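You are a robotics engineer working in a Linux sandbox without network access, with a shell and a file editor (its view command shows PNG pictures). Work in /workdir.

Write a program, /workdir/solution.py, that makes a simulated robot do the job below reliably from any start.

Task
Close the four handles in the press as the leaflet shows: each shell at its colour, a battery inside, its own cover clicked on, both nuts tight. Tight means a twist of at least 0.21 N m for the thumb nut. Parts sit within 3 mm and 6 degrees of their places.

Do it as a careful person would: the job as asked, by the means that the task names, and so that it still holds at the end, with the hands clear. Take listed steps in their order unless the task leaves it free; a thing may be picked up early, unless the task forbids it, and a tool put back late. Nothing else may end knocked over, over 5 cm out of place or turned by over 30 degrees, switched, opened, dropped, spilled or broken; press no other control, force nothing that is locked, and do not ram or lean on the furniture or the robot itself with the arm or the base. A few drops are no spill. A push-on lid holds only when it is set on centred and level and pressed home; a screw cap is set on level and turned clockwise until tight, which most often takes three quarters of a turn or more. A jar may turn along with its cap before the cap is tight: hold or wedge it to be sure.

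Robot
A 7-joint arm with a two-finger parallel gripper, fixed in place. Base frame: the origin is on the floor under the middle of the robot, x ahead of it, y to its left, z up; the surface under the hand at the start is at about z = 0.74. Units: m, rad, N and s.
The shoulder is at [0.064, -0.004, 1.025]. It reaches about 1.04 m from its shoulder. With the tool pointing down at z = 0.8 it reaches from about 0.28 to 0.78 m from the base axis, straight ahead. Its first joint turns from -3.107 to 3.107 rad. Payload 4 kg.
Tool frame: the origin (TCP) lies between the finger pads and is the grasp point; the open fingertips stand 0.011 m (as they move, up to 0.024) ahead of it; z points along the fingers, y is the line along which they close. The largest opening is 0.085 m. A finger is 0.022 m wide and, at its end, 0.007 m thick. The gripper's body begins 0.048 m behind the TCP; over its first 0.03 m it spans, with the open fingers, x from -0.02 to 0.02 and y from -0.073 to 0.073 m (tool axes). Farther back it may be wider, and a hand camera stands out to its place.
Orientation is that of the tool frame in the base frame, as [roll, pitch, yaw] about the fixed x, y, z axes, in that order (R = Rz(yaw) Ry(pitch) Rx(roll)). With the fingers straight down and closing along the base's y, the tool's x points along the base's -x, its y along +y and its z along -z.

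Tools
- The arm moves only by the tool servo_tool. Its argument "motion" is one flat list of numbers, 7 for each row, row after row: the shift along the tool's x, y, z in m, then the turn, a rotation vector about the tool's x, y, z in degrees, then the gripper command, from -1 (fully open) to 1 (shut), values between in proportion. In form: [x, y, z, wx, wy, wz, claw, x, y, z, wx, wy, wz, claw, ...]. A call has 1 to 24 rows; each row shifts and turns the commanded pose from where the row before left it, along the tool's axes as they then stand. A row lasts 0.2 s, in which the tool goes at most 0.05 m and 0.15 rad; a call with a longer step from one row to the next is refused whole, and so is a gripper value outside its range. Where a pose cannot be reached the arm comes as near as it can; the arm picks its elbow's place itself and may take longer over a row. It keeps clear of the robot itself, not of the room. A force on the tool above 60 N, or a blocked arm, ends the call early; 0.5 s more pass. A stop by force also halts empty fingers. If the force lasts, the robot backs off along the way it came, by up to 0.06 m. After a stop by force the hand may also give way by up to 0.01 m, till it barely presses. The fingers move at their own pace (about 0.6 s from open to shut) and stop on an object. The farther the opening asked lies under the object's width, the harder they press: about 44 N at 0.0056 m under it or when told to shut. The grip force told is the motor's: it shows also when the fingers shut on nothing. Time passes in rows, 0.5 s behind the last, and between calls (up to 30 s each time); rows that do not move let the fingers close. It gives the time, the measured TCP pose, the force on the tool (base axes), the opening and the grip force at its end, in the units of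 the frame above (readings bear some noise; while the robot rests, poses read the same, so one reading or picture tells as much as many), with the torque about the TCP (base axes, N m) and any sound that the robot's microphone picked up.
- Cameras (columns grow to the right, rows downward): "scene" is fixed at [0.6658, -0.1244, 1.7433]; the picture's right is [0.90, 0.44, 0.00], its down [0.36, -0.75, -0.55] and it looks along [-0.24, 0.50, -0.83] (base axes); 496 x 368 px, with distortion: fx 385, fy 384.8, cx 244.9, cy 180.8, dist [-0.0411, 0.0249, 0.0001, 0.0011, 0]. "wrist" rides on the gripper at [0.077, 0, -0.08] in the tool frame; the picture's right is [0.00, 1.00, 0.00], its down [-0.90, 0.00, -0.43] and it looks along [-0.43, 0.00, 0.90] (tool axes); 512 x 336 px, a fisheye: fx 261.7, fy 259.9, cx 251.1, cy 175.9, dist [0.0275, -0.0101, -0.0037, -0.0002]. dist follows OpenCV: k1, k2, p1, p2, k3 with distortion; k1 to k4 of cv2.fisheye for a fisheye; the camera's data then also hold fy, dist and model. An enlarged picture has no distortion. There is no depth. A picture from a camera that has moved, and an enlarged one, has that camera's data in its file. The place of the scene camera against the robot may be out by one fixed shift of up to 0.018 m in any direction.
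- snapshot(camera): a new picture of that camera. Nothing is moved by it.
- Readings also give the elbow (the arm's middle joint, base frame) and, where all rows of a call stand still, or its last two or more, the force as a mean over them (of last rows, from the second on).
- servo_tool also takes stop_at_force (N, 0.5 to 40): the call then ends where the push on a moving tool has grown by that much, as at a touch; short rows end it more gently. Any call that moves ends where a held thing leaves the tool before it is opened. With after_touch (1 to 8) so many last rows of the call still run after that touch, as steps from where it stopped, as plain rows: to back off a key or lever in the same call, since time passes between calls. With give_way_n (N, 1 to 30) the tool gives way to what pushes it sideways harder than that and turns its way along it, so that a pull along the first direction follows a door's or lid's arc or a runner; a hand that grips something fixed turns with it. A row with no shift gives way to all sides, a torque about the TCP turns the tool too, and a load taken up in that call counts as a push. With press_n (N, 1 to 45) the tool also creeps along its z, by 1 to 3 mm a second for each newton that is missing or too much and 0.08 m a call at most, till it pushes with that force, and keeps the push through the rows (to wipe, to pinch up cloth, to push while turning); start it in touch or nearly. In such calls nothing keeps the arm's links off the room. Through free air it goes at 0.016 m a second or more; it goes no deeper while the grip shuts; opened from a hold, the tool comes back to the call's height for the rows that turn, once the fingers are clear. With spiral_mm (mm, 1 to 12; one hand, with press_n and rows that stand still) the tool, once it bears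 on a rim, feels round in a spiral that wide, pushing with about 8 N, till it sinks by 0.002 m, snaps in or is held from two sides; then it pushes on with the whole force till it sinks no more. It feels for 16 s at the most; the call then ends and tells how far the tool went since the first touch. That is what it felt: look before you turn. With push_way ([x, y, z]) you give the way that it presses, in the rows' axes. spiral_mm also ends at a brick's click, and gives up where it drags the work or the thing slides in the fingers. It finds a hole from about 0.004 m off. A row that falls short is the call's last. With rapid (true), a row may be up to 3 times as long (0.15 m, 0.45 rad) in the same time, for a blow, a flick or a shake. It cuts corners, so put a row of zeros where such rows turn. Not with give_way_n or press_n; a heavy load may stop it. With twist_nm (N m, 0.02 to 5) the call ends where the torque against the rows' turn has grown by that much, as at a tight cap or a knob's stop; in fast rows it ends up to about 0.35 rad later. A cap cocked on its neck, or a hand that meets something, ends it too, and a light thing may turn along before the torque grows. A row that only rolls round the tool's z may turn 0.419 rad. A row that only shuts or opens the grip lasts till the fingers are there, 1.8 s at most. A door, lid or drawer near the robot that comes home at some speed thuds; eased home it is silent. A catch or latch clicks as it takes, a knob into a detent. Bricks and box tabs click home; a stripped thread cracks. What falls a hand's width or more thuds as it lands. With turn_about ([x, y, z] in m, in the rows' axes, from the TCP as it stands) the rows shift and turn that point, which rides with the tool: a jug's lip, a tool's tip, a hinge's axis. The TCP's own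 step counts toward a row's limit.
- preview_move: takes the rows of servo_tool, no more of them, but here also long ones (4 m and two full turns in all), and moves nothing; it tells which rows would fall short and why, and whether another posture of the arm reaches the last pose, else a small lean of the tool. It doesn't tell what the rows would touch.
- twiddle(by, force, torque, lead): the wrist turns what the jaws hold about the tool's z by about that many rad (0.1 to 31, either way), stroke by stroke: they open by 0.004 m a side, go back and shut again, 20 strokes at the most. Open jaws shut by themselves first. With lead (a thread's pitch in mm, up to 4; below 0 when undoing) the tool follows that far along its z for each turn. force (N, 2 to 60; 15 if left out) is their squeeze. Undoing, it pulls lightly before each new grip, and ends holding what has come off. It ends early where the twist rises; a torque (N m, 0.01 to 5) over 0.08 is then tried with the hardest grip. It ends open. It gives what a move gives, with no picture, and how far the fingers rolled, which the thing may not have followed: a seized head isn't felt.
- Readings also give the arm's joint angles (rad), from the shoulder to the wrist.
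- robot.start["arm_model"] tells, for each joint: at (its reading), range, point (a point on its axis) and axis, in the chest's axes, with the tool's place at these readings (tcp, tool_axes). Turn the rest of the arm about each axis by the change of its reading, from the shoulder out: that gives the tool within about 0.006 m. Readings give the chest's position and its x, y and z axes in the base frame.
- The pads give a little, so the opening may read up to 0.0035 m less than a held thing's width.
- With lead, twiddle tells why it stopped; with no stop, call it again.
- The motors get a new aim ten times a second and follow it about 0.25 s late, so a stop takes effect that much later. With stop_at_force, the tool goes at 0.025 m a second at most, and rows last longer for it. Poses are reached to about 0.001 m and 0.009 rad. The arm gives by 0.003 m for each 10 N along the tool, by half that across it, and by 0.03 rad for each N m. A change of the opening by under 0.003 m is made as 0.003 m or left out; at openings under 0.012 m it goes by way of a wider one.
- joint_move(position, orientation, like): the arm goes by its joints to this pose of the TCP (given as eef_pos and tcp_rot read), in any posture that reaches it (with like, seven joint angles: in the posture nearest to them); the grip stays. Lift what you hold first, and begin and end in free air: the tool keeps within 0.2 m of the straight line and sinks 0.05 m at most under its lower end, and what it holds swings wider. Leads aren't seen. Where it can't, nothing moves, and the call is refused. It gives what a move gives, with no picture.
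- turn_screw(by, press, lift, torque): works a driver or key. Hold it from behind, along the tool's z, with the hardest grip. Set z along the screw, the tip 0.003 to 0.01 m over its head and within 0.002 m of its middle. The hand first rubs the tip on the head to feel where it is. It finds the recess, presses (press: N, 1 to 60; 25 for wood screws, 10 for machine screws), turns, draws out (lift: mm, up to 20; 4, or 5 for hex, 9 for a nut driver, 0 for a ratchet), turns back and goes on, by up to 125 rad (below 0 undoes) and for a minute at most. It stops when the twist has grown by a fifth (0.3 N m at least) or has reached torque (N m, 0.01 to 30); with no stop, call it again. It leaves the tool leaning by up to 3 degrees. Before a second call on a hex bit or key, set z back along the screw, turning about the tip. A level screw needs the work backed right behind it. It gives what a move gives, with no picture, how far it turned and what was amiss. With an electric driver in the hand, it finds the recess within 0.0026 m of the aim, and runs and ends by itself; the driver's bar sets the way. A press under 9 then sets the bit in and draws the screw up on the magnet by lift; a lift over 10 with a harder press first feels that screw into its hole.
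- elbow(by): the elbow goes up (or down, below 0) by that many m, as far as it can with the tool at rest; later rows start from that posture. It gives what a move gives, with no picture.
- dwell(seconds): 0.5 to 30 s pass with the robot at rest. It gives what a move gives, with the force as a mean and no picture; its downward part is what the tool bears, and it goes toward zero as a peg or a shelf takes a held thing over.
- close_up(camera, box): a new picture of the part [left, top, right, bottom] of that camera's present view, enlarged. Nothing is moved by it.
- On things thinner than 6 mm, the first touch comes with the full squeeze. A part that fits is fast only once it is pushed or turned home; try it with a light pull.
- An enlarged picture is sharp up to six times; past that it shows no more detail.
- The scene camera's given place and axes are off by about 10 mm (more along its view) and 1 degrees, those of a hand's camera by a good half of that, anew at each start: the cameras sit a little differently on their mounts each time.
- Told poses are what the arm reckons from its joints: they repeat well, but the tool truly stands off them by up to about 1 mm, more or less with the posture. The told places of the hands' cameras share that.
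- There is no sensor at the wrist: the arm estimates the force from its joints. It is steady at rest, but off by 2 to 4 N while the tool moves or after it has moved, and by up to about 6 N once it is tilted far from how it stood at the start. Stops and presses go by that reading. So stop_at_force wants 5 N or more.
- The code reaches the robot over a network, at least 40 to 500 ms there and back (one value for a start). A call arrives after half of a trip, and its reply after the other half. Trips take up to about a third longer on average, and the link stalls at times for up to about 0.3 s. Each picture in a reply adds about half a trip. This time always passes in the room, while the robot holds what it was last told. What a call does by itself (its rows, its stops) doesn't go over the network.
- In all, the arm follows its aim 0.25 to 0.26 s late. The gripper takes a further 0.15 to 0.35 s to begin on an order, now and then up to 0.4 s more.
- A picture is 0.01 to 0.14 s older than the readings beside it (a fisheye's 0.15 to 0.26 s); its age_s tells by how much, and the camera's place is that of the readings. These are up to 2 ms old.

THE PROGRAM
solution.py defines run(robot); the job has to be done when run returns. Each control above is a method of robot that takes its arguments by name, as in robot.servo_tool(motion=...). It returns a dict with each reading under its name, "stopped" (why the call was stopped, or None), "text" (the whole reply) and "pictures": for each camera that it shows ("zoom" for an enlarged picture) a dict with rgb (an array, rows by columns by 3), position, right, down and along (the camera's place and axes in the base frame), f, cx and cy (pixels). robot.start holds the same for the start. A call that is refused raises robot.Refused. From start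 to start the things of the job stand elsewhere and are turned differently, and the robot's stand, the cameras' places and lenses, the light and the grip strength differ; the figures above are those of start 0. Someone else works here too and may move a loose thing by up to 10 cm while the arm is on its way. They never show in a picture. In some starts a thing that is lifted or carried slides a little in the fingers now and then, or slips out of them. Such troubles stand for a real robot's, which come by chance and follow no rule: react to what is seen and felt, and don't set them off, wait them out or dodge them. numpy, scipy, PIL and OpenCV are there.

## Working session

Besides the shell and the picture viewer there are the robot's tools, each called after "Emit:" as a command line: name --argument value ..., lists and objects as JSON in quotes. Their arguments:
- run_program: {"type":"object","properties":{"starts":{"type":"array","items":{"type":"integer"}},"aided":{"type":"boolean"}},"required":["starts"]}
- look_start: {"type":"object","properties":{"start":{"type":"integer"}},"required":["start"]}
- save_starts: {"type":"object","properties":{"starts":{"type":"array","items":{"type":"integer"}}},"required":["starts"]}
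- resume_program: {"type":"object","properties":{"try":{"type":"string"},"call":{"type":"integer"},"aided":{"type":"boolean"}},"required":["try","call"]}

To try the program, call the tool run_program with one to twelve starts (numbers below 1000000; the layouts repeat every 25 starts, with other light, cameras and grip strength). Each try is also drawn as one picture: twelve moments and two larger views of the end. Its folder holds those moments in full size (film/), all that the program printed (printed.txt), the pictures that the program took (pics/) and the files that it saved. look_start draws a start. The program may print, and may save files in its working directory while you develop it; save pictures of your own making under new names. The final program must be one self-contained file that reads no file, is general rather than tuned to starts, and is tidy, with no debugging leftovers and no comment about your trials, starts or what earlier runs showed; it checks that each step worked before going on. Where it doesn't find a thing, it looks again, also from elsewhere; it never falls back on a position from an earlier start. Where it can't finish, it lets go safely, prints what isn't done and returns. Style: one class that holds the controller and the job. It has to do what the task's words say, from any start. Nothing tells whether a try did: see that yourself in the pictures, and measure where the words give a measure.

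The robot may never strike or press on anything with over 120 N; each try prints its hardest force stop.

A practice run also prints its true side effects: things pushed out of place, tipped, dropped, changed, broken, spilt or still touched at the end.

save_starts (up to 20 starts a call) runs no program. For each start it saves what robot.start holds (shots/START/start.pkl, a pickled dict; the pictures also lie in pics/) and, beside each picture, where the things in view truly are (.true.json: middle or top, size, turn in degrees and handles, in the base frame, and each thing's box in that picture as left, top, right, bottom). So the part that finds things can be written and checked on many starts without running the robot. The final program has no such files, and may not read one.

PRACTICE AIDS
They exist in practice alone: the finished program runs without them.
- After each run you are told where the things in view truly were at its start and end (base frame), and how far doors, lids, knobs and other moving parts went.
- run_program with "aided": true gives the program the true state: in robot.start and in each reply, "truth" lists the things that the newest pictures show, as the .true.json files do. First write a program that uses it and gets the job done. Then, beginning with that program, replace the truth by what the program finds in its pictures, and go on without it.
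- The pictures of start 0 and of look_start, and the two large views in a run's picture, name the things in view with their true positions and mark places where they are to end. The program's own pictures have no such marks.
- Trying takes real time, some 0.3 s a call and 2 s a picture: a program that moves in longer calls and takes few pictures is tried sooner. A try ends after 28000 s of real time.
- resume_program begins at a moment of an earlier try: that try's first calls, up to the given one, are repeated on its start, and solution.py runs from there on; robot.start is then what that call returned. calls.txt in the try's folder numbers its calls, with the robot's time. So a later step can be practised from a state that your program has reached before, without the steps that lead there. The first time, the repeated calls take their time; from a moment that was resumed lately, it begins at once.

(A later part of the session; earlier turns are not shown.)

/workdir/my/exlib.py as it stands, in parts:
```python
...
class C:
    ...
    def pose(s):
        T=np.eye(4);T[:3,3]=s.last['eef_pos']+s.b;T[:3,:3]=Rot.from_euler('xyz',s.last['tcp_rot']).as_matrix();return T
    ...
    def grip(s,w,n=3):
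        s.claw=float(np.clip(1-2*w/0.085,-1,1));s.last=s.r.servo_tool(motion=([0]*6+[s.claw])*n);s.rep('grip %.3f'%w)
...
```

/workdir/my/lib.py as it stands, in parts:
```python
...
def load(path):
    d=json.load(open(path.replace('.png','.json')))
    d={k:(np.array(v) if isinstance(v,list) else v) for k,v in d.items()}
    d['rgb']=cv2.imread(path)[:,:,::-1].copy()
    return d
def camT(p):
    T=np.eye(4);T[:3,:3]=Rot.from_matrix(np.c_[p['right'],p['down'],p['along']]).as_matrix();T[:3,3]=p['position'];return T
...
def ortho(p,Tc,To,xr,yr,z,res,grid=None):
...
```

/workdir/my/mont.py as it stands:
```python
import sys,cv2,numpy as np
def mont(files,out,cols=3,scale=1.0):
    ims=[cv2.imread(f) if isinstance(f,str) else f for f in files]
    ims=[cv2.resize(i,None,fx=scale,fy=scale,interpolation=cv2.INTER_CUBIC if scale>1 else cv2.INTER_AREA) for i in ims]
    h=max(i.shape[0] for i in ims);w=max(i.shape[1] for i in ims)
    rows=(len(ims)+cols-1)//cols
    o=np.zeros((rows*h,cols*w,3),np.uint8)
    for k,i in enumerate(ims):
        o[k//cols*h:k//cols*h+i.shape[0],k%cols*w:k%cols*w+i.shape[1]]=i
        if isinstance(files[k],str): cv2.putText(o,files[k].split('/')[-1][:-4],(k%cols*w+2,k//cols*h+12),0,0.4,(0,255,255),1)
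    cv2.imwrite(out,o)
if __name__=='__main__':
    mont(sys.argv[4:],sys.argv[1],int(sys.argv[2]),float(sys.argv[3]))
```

Emit:
run_program --starts '[2]'

```text
start 2: the program ran to its end; ended at 285 s after 92 calls; force stops 0; side effects: none; picture: runs/007_start2/film.png
truly, at the start (base frame, m): pink handle shell middle [0.659, 0.219, 0.754], turned 84.0 degrees; battery pack middle [0.449, -0.097, 0.752], turned 90.0 degrees; green handle shell middle [0.458, 0.271, 0.754], turned -96.0 degrees; battery pack middle [0.447, 0.095, 0.752], turned 54.0 degrees; yellow handle shell middle [0.578, 0.391, 0.754], turned 109.0 degrees; battery pack middle [0.43, 0.016, 0.752], turned -75.0 degrees; blue handle shell middle [0.371, 0.41, 0.754], turned -171.0 degrees; battery pack middle [0.383, -0.401, 0.752], turned 147.0 degrees; clamp bar middle [0.357, 0.012, 0.748], turned 97.0 degrees; pink handle cover middle [0.467, -0.306, 0.756], turned 2.0 degrees; green handle cover middle [0.611, -0.302, 0.756], turned 2.0 degrees; yellow handle cover middle [0.465, -0.23, 0.756], turned 2.0 degrees; blue handle cover middle [0.609, -0.226, 0.756], turned 2.0 degrees; thumb nut middle [0.499, 0.445, 0.748], turned 176.0 degrees; thumb nut middle [0.532, -0.425, 0.748], turned 78.0 degrees; cover rest middle [0.539, -0.266, 0.746], turned -88.0 degrees
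truly, at the end (base frame, m): pink handle shell middle [0.659, 0.219, 0.754], turned 84.0 degrees; battery pack middle [0.449, -0.097, 0.752], turned 90.0 degrees; green handle shell middle [0.564, 0.055, 0.768], turned 0.0 degrees; battery pack middle [0.447, 0.095, 0.752], turned 54.0 degrees; yellow handle shell middle [0.578, 0.391, 0.754], turned 109.0 degrees; battery pack middle [0.43, 0.016, 0.752], turned -75.0 degrees; battery pack middle [0.383, -0.401, 0.752], turned 147.0 degrees; clamp bar middle [0.551, 0.02, 0.796], turned 90.0 degrees; pink handle cover middle [0.467, -0.306, 0.756], turned 2.0 degrees; green handle cover middle [0.611, -0.302, 0.756], turned 2.0 degrees; yellow handle cover middle [0.465, -0.23, 0.756], turned 2.0 degrees; blue handle cover middle [0.609, -0.226, 0.756], turned 2.0 degrees; thumb nut middle [0.499, 0.445, 0.748], turned 176.0 degrees; thumb nut middle [0.551, -0.138, 0.813], turned 99.0 degrees; cover rest middle [0.539, -0.266, 0.746], turned -88.0 degrees; leaflet middle [0.814, 0.088, 0.873], turned -86.0 degrees
r [-0.   0.5 -0.3] [ 0.07 -0.06  0.  ] F [-0.49, -0.7, 0.07] w 0.0504 0.0  
go 93.8 z 0.7675541739467827 err [0.3 0.8 0.4] [ 0.07 -0.06  0.  ] F [-0.59, -0.43, 0.69] w 0.0504 0.2  
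grip 0.000 95.4 z 0.7677541739467828  F [-0.58, -0.5, 1.09] w 0.032 33.0  
go 96.9 z 0.8879541739467828 err [-0.1  0.7  0.8] [-0.   -0.15  0.  ] F [0.05, 0.06, 1.08] w 0.032 32.3  
go 99.4 z 0.8755541739467828 err [-0.1  0.1  0.1] [0.04 0.05 0.1 ] F [-0.06, 0.81, -0.04] w 0.032 32.4  
go 100.6 z 0.8501541739467827 err [-0.2  0.6 -0.3] [ 0.02 -0.01  0.1 ] F [-1.33, -0.19, -0.07] w 0.032 32.9  
go 103.2 z 0.8396541739467828 err [ 0.5  0.2 11.2] [ 0.02 -0.01  0.1 ] F [-0.6, -0.4, 1.5] w 0.032 32.5 stopped in row 10: the force on the tool changed by as much  
tw 168.2 z 0.8365541739467828  F [-1.25, -0.18, 0.55] w 0.048 0.1  {'fingers rolled': 16.057, 'strokes': 6}
time: 168.2
eef_pos: [0.5508, -0.1385, 0.8366]
tcp_rot: [-3.138, 0.009, 2.489]
contact_force: [-1.2, -0.1, 0.5]
mean force: [-1.25, -0.18, 0.55]
moment: [0.08, -0.05, -0.05]
grip_width: 0.048
grip_force: 0.1
joint angles: [0.269, 0.862, 0.955, 1.607, -0.771, 1.082, -2.896]
elbow: [0.3731, 0.078, 1.295]
chest position: [-0.0, -0.0001, 1.0246]
chest axes: [[1.0, 0.0, 0.0], [0.0, 1.0, 0.0], [0.0, 0.0, 1.0]]
fingers rolled: 16.057
strokes: 6
tw 228.7 z 0.8340541739467827  F [-0.72, -0.52, 0.64] w 0.048 0.0  {'fingers rolled': 12.566, 'strokes': 5}
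time: 228.7
eef_pos: [0.5506, -0.1385, 0.8341]
tcp_rot: [-3.129, 0.009, 2.485]
contact_force: [-0.7, -0.5, 0.7]
mean force: [-0.72, -0.52, 0.64]
moment: [0.08, 0.01, 0.01]
grip_width: 0.048
grip_force: 0.0
joint angles: [0.276, 0.869, 0.962, 1.607, -0.773, 1.08, -2.902]
elbow: [0.375, 0.0811, 1.2921]
chest position: [-0.0, -0.0001, 1.0246]
chest axes: [[1.0, 0.0, 0.0], [0.0, 1.0, 0.0], [0.0, 0.0, 1.0]]
fingers rolled: 12.566
strokes: 5
tw 284.7 z 0.8323541739467828  F [-0.62, -0.12, 0.63] w 0.048 0.1 the twist at the wrist rose to the torque asked for {'fingers rolled': 8.954, 'strokes': 5}
ime: 284.7
eef_pos: [0.5517, -0.138, 0.8324]
tcp_rot: [-3.14, -0.005, -2.681]
contact_force: [-0.6, -0.1, 0.5]
mean force: [-0.62, -0.12, 0.63]
moment: [-0.03, -0.05, 0.05]
grip_width: 0.048
grip_force: 0.1
joint angles: [0.134, 0.782, 0.688, 1.592, -0.562, 0.977, -1.948]
elbow: [0.358, 0.033, 1.3201]
chest position: [-0.0, -0.0001, 1.0246]
chest axes: [[1.0, 0.0, 0.0], [0.0, 1.0, 0.0], [0.0, 0.0, 1.0]]
fingers rolled: 8.954
strokes: 5
stopped: the twist at the wrist rose to the torque asked for
```

```bash
cd /workdir; cp runs/007_start2/ex4.pkl my/; sed -E 's/z ([0-9]\.[0-9]{4})[0-9]*/z \1/' runs/007_start2/printed.txt | head -62 | cut -c1-150; cd runs/007_start2/pics; python3 ../../../my/mont.py ../../../my/m.png 5 0.72 $(ls *zoom.png *wrist.png | sort | tail -15)
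```

```text
bias [ 0.0007  0.001  -0.    ]
ik [ 0.4242  0.5531  0.      1.6008 -0.0001  0.9879 -0.0241] 1.1102230246251565e-16
jm 7.7 z 0.9001 err [-0.   0.2  0.2] [-0.15  0.12 -0.11] F [-0.1, -0.7, 1.3] w 0.0852 0.0  
down 8.4 z 0.8945 err [ 0.4  0.3 -0.4] [-0.15  0.12 -0.11] F [-0.7, -0.6, 0.7] w 0.0852 0.0  
down 9.2 z 0.8897 err [-0.1 -0.  -0.2] [-0.15  0.12 -0.11] F [-0.7, -0.4, 0.6] w 0.0852 0.1  
down 10.0 z 0.8851 err [-0.2 -0.1  0.2] [-0.15  0.12 -0.11] F [-0.4, -0.8, 0.4] w 0.0852 0.0  
down 10.8 z 0.8796 err [-0.  -0.1 -0.3] [-0.15  0.12 -0.11] F [-0.8, -0.7, 0.7] w 0.0852 0.1  
down 11.6 z 0.8747 err [-0.1 -0.1 -0.2] [-0.15  0.12 -0.11] F [-0.8, -0.5, -0.6] w 0.0852 0.2  
down 12.3 z 0.8699 err [ 0.1 -0.1 -0. ] [-0.15  0.12 -0.11] F [-0.8, 0.4, 0.6] w 0.0852 0.0  
x 13.1 z 0.8701 err [-0.3 -0.2  0.2] [-0.15  0.12 -0.11] F [-0.8, 0.4, 0.6] w 0.0852 0.0  
x 14.0 z 0.8703 err [0.6 0.4 0.4] [-0.13  0.07 -0.11] F [-1.3, 0.9, 0.8] w 0.0852 0.0  
x 14.8 z 0.8703 err [-0.1  0.3  0.4] [-0.15  0.12 -0.11] F [-1.8, 0.2, 0.8] w 0.0852 0.0  
x 15.6 z 0.8703 err [-0.3  0.3  0.4] [-0.15  0.12 -0.11] F [-1.8, 0.2, 0.8] w 0.0852 0.2  
x 16.4 z 0.8695 err [-0.   0.4 -0.4] [-0.15  0.12 -0.11] F [-1.1, 0.1, 0.3] w 0.0852 0.2  
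x 17.1 z 0.8694 err [-0.5  0.5 -0.5] [-0.15  0.12 -0.11] F [-0.9, 0.1, 0.5] w 0.0852 0.1  
y 17.9 z 0.8695 err [-0.4  0.2 -0.4] [-0.15  0.12 -0.11] F [-0.9, 0.2, 0.5] w 0.0852 0.1  
y 18.7 z 0.8695 err [-0.4 -0.1 -0.4] [-0.15  0.12 -0.11] F [-0.9, 0.2, 0.5] w 0.0852 0.0  
y 19.5 z 0.8694 err [ 0.4  0.4 -0.5] [-0.15  0.12 -0.11] F [-0.5, 0.4, 0.7] w 0.0852 0.0  
y 20.3 z 0.8693 err [ 0.4 -0.  -0.6] [-0.15  0.12 -0.11] F [-0.5, 0.5, 0.7] w 0.0852 0.1  
y 21.3 z 0.8694 err [ 0.4 -0.3 -0.5] [-0.15  0.12 -0.11] F [-0.6, 0.4, 0.7] w 0.0852 0.1  
y 22.1 z 0.8697 err [-0.1  1.  -0.2] [-0.15  0.12 -0.11] F [-0.4, -0.2, 0.9] w 0.0852 0.1  
-y 22.9 z 0.8696 err [-0.4  0.5 -0.3] [-0.13  0.07 -0.11] F [-0.1, 0.2, 0.6] w 0.0852 0.0  
-y 23.6 z 0.8694 err [ 0.5 -0.1 -0.5] [-0.15  0.12 -0.11] F [0.1, 0.2, 0.5] w 0.0852 0.1  
-y 24.4 z 0.8693 err [ 0.4  0.4 -0.6] [-0.15  0.12 -0.11] F [0.1, 0.2, 0.6] w 0.0852 0.0  
-y 25.2 z 0.8693 err [ 0.4  0.7 -0.6] [-0.15  0.12 -0.11] F [0.1, 0.3, 0.6] w 0.0852 0.1  
grip 0.064 26.8 z 0.8693  F [0.12, 0.23, 0.54] w 0.0644 0.1  
go 30.8 z 0.8337 err [ 0.3  0.4 -0.1] [-0.01 -0.09  0.03] F [-0.42, -0.69, 0.37] w 0.064 0.2  
go 32.6 z 0.7738 err [-0.1 -0.1 -0. ] [-0.01 -0.09  0.03] F [-0.07, -0.12, 0.68] w 0.064 0.1  
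grip 0.000 34.6 z 0.7742  F [-0.29, -0.18, 1.0] w 0.0436 33.1  
go 36.1 z 0.8646 err [-0.   0.   0.8] [-0.01 -0.09  0.03] F [-0.69, -0.52, 1.19] w 0.0436 32.5  
go 39.5 z 0.8472 err [-0.6 -0.   0.3] [ 0.32 -0.12 -0.3 ] F [-0.24, 0.97, 0.11] w 0.0436 32.1  
go 40.7 z 0.8272 err [-0.2 -0.   0.3] [ 0.32 -0.12 -0.3 ] F [0.41, 0.38, 0.89] w 0.0436 32.9  
ins 7.3 43.5 z 0.7880 err [1.2 0.3 4.1] [-0.21 -0.17 -0.19] F [2.2, -1.2, 1.8] w 0.0436 32.8 stopped in row 9: the force on the tool changed by as muc
go 45.0 z 0.8466 err [-0.1 -0.2 -0.3] [-0.21  0.   -0.19] F [-0.5, -0.54, 1.86] w 0.0436 32.2  
go 46.2 z 0.8267 err [-0.2 -0.  -0.2] [-0.21  0.   -0.19] F [0.0, -0.68, 0.33] w 0.0436 32.8  
ins 8.0 49.0 z 0.7884 err [0.1 0.2 4.5] [-0.09  0.11 -0.19] F [-0.8, 0.4, 1.9] w 0.0436 32.4 stopped in row 9: the force on the tool changed by as muc
go 50.5 z 0.8468 err [-0.4  0.2 -0.1] [-0.21  0.   -0.19] F [0.02, -0.71, 0.97] w 0.0436 32.8  
go 51.7 z 0.8268 err [-0.4  0.2 -0.1] [-0.21  0.   -0.19] F [-0.61, -1.12, 0.53] w 0.0436 32.6  
ins 8.7 54.5 z 0.7881 err [0.2 0.2 4.2] [-0.09  0.11 -0.19] F [-0.7, -0.1, 0.6] w 0.0436 32.9 stopped in row 9: the force on the tool changed by as mu
go 56.0 z 0.8467 err [ 0.2  0.5 -0.2] [-0.21 -0.11 -0.19] F [-0.86, 0.37, 0.79] w 0.0436 32.9  
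go 57.2 z 0.8268 err [ 0.3  0.4 -0.1] [-0.21  0.   -0.19] F [0.08, -0.32, -0.51] w 0.0436 32.8  
ins 9.4 60.0 z 0.7878 err [0.3 0.3 3.9] [-0.09  0.   -0.19] F [-0.2, -0.4, 1.2] w 0.0436 32.7 stopped in row 9: the force on the tool changed by as mu
grip 0.054 61.6 z 0.7877  F [0.12, -0.48, 0.6] w 0.0544 0.0  
go 63.0 z 0.8576 err [ 0.1 -0.   0.7] [-0.09 -0.11 -0.19] F [0.28, -0.93, 1.0] w 0.0544 0.0  
grip 0.050 64.7 z 0.8575  F [0.71, -1.08, 0.58] w 0.0504 0.2  
go 67.7 z 0.8998 err [-0.3  0.6 -0.1] [ 0.03 -0.2  -0.17] F [0.0, -0.41, 1.02] w 0.0504 0.1  
go 69.1 z 0.8888 err [ 0.3  0.4 -0.1] [ 0.13 -0.08  0.26] F [-0.76, -0.56, 0.28] w 0.0504 0.1  
go 70.6 z 0.8094 err [-0.2  0.2  0.5] [-0.    0.02 -0.19] F [0.0, -0.74, -0.02] w 0.0504 0.0  
go 72.2 z 0.7691 err [-0.4  0.4  0.2] [-0.01  0.09 -0.19] F [0.03, -0.76, -0.35] w 0.0504 0.0  
grip 0.000 74.0 z 0.7693  F [0.64, -0.62, -0.1] w 0.022 32.8  
go 75.5 z 0.8694 err [-0.1  0.1  0.5] [-0.01  0.09 -0.19] F [-0.95, -1.01, -1.1] w 0.022 32.9  
go 77.8 z 0.8635 err [0.2 0.1 0.3] [ 0.    0.21 -0.03] F [-0.11, 0.56, -2.72] w 0.022 32.2  
go 79.0 z 0.8435 err [0.2 0.4 0.3] [0.   0.21 0.09] F [-0.07, -0.58, -3.28] w 0.022 32.7  
go 82.4 z 0.8166 err [0.3 0.7 6.4] [ 0.    0.21 -0.03] F [-0.7, -0.4, -2.3] w 0.022 32.7 stopped in row 12: the force on the tool changed by as much  
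grip 0.040 84.3 z 0.8166  F [-0.6, -0.46, -0.4] w 0.0404 0.0  
go 85.8 z 0.9131 err [-0.   0.4 -0.1] [ 0.11 -0.09  0.03] F [0.28, 0.26, 1.24] w 0.0404 0.1  
grip 0.050 87.5 z 0.9132  F [0.58, 0.27, 0.76] w 0.0504 0.0  
go 90.5 z 0.9175 err [-0.5  0.1  0.4] [ 0.18  0.07 -0.  ] F [-0.81, -0.94, 1.44] w 0.0504 0.1  
go 92.1 z 0.8268 err [-0.   0.5 -0.3] [ 0.07 -0.06  0.  ] F [-0.49, -0.7, 0.07] w 0.0504 0.0  
go 93.8 z 0.7675 err [0.3 0.8 0.4] [ 0.07 -0.06  0.  ] F [-0.59, -0.43, 0.69] w 0.0504 0.2  
grip 0.000 95.4 z 0.7677  F [-0.58, -0.5, 1.09] w 0.032 33.0  
go 96.9 z 0.8879 err [-0.1  0.7  0.8] [-0.   -0.15  0.  ] F [0.05, 0.06, 1.08] w 0.032 32.3  
```

View /workdir/my/m.png

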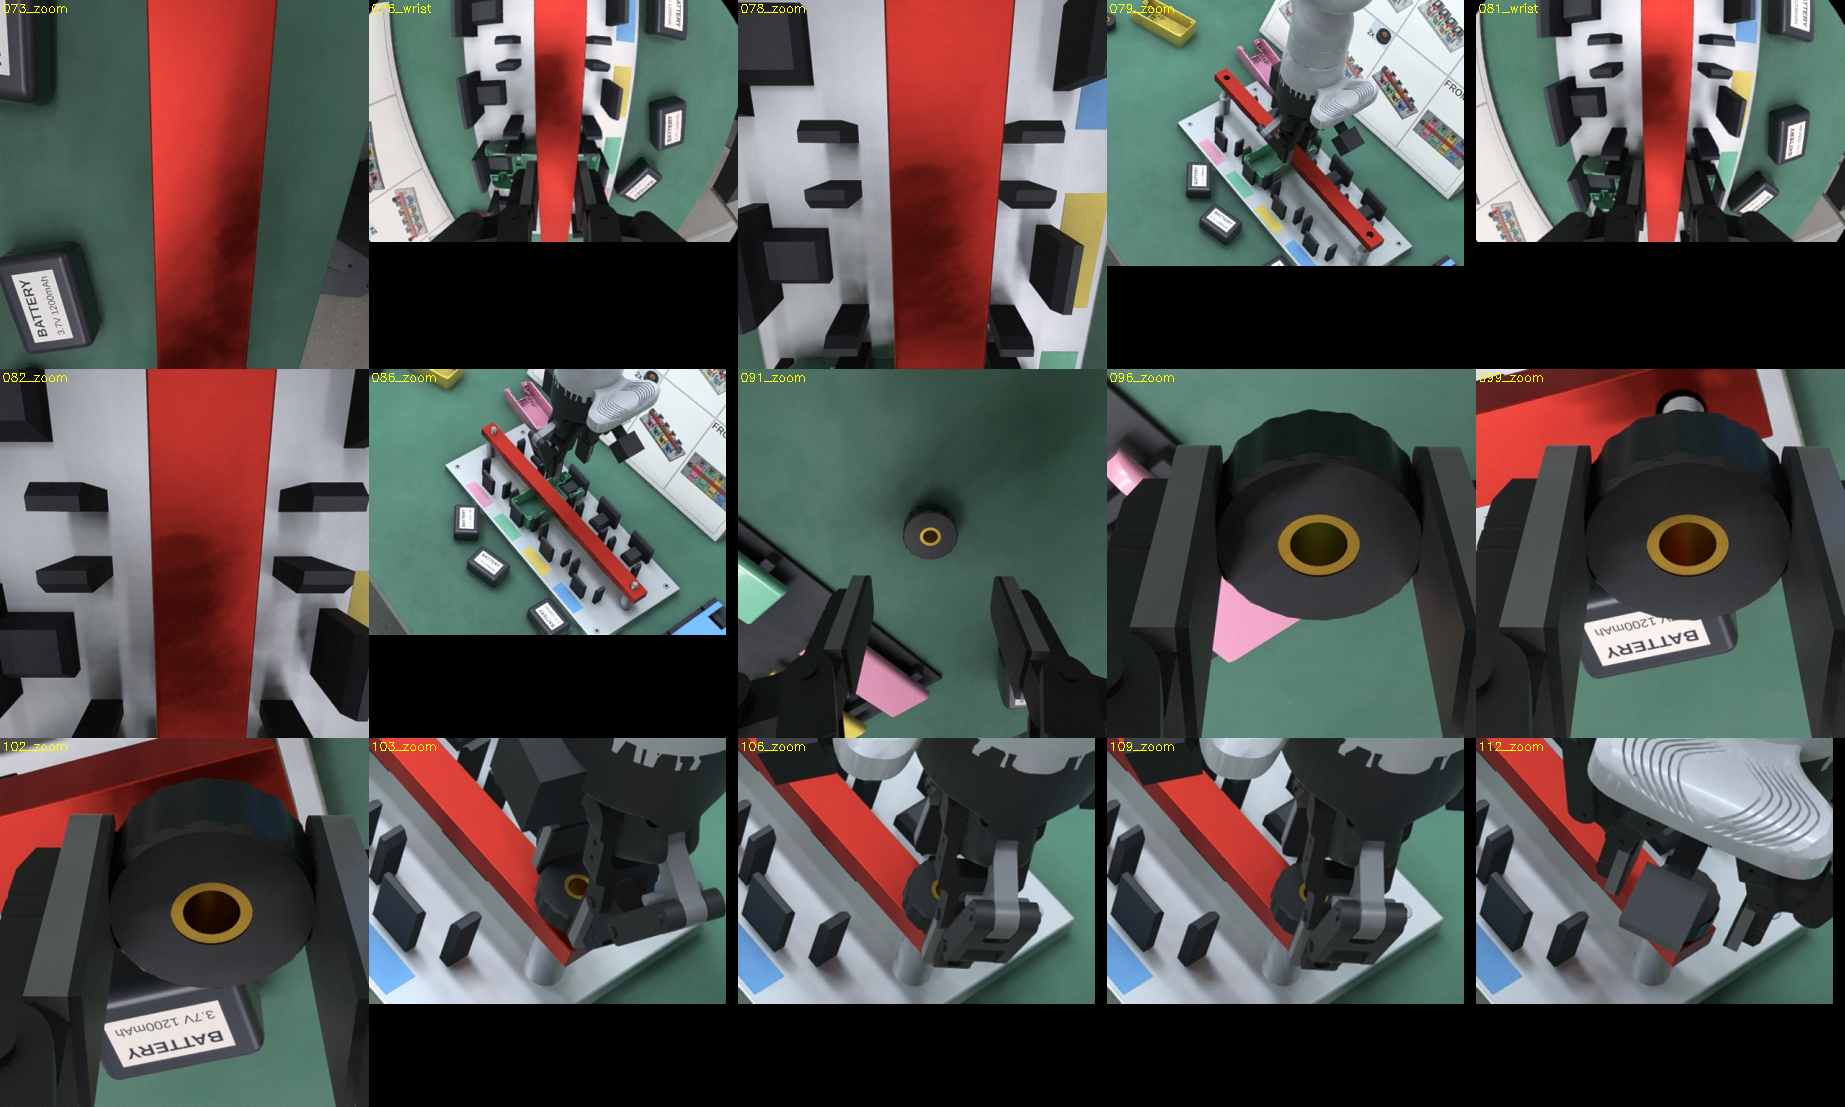

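```bash
cd /workdir; cat my/exlib.py > solution.py; cat >> solution.py <<'EOF'
def run(robot):
    c=C(robot)
    p=robot.start['pictures']['scene']
    X=np.array([0.62,-0.15,1.0]);v=X-p['position'];v/=np.linalg.norm(v)
    z=np.array([0.3,0,-1.]);z=np.array([1,-0.3,-0.3]);z-=v*(z@v);z/=np.linalg.norm(z)
    out=[]
    def snap():
        T=c.pose();Q=(T@[0,0,-0.09,1])[:3];d=Q-p['position'];zz=d@p['along'];u=d@p['right']/zz*p['f']+p['cx'];w=d@p['down']/zz*p['f']+p['cy']
        out.append((T,robot.close_up(camera='scene',box=[int(u-80),int(w-60),int(u+80),int(w+60)])['pictures']['zoom']))
    for x in (-v,np.cross(v,z)):
        T=np.eye(4);T[:3,:3]=np.c_[x,np.cross(z,x),z];T[:3,3]=X
        c.last=robot.joint_move(position=X.tolist(),orientation=Rot.from_matrix(T[:3,:3]).as_euler('xyz').tolist());c.cmd=T
        for w in ((0.085,0.05,0) if len(out)==0 else (0.05,)):
            c.grip(w);snap()
    pickle.dump(out,open('ex5.pkl','wb'))
EOF
```

```text
(no output)
```

Emit:
run_program --starts '[2]'

```text
start 2: the program crashed; ended at 0 s after 1 calls; force stops 0; side effects: none; picture: runs/008_start2/film.png
truly, at the start (base frame, m): pink handle shell middle [0.659, 0.219, 0.754], turned 84.0 degrees; battery pack middle [0.449, -0.097, 0.752], turned 90.0 degrees; green handle shell middle [0.458, 0.271, 0.754], turned -96.0 degrees; battery pack middle [0.447, 0.095, 0.752], turned 54.0 degrees; yellow handle shell middle [0.578, 0.391, 0.754], turned 109.0 degrees; battery pack middle [0.43, 0.016, 0.752], turned -75.0 degrees; blue handle shell middle [0.371, 0.41, 0.754], turned -171.0 degrees; battery pack middle [0.383, -0.401, 0.752], turned 147.0 degrees; clamp bar middle [0.357, 0.012, 0.748], turned 97.0 degrees; pink handle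 cover middle [0.467, -0.306, 0.756], turned 2.0 degrees; green handle cover middle [0.611, -0.302, 0.756], turned 2.0 degrees; yellow handle cover middle [0.465, -0.23, 0.756], turned 2.0 degrees; blue handle cover middle [0.609, -0.226, 0.756], turned 2.0 degrees; thumb nut middle [0.499, 0.445, 0.748], turned 176.0 degrees; thumb nut middle [0.532, -0.425, 0.748], turned 78.0 degrees; cover rest middle [0.539, -0.266, 0.746], turned -88.0 degrees
truly, at the end (base frame, m): pink handle shell middle [0.659, 0.219, 0.754], turned 84.0 degrees; battery pack middle [0.449, -0.097, 0.752], turned 90.0 degrees; green handle shell middle [0.458, 0.271, 0.754], turned -96.0 degrees; battery pack middle [0.447, 0.095, 0.752], turned 54.0 degrees; yellow handle shell middle [0.578, 0.391, 0.754], turned 109.0 degrees; battery pack middle [0.43, 0.016, 0.752], turned -75.0 degrees; blue handle shell middle [0.371, 0.41, 0.754], turned -171.0 degrees; battery pack middle [0.383, -0.401, 0.752], turned 147.0 degrees; clamp bar middle [0.357, 0.012, 0.748], turned 97.0 degrees; pink handle cover middle [0.467, -0.306, 0.756], turned 2.0 degrees; green handle cover middle [0.611, -0.302, 0.756], turned 2.0 degrees; yellow handle cover middle [0.465, -0.23, 0.756], turned 2.0 degrees; blue handle cover middle [0.609, -0.226, 0.756], turned 2.0 degrees; thumb nut middle [0.499, 0.445, 0.748], turned 176.0 degrees; thumb nut middle [0.532, -0.425, 0.748], turned 78.0 degrees; cover rest middle [0.539, -0.266, 0.746], turned -88.0 degrees
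bias [ 0.0007  0.001  -0.    ]
Traceback (most recent call last):
  File "solution.py", line 74, in run
    c.last=robot.joint_move(position=X.tolist(),orientation=Rot.from_matrix(T[:3,:3]).as_euler('xyz').tolist());c.cmd=T
           ~~~~~~~~~~~~~~~~^^^^^^^^^^^^^^^^^^^^^^^^^^^^^^^^^^^^^^^^^^^^^^^^^^^^^^^^^^^^^^^^^^^^^^^^^^^^^^^^^^^^
Refused: it found no way there; nothing moved
```

```bash
cd /workdir; cp runs/008_start2/ex5.pkl my/; cat > my/o2.py <<'EOF'
from pfit import *
from mont import mont
L=pickle.load(open('my/ex5.pkl','rb'));ims=[]
for i,(T,p) in enumerate(L):
    M=np.eye(4);M[:3,:3]=np.c_[[0,0,1],[0,1,0],[-1,0,0]] if i<3 else np.c_[[0,0,1],[1,0,0],[0,1,0]]
    ims.append(ortho(p,camT(p),T@M,(-0.22,0.05),(-0.09,0.09) if i<3 else (-0.1,0.14),0,0.0004,0.02))
cv2.imwrite('my/m.png',(np.clip((np.hstack(ims)/255.)**0.6,0,1)*255).astype(np.uint8))
EOF
python3 my/o2.py
```

```text
cp: cannot stat 'runs/008_start2/ex5.pkl': No such file or directory
Traceback (most recent call last):
  File "/workdir/my/o2.py", line 3, in <module>
    L=pickle.load(open('my/ex5.pkl','rb'));ims=[]
                  ~~~~^^^^^^^^^^^^^^^^^^^
FileNotFoundError: [Errno 2] No such file or directory: 'my/ex5.pkl'
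```

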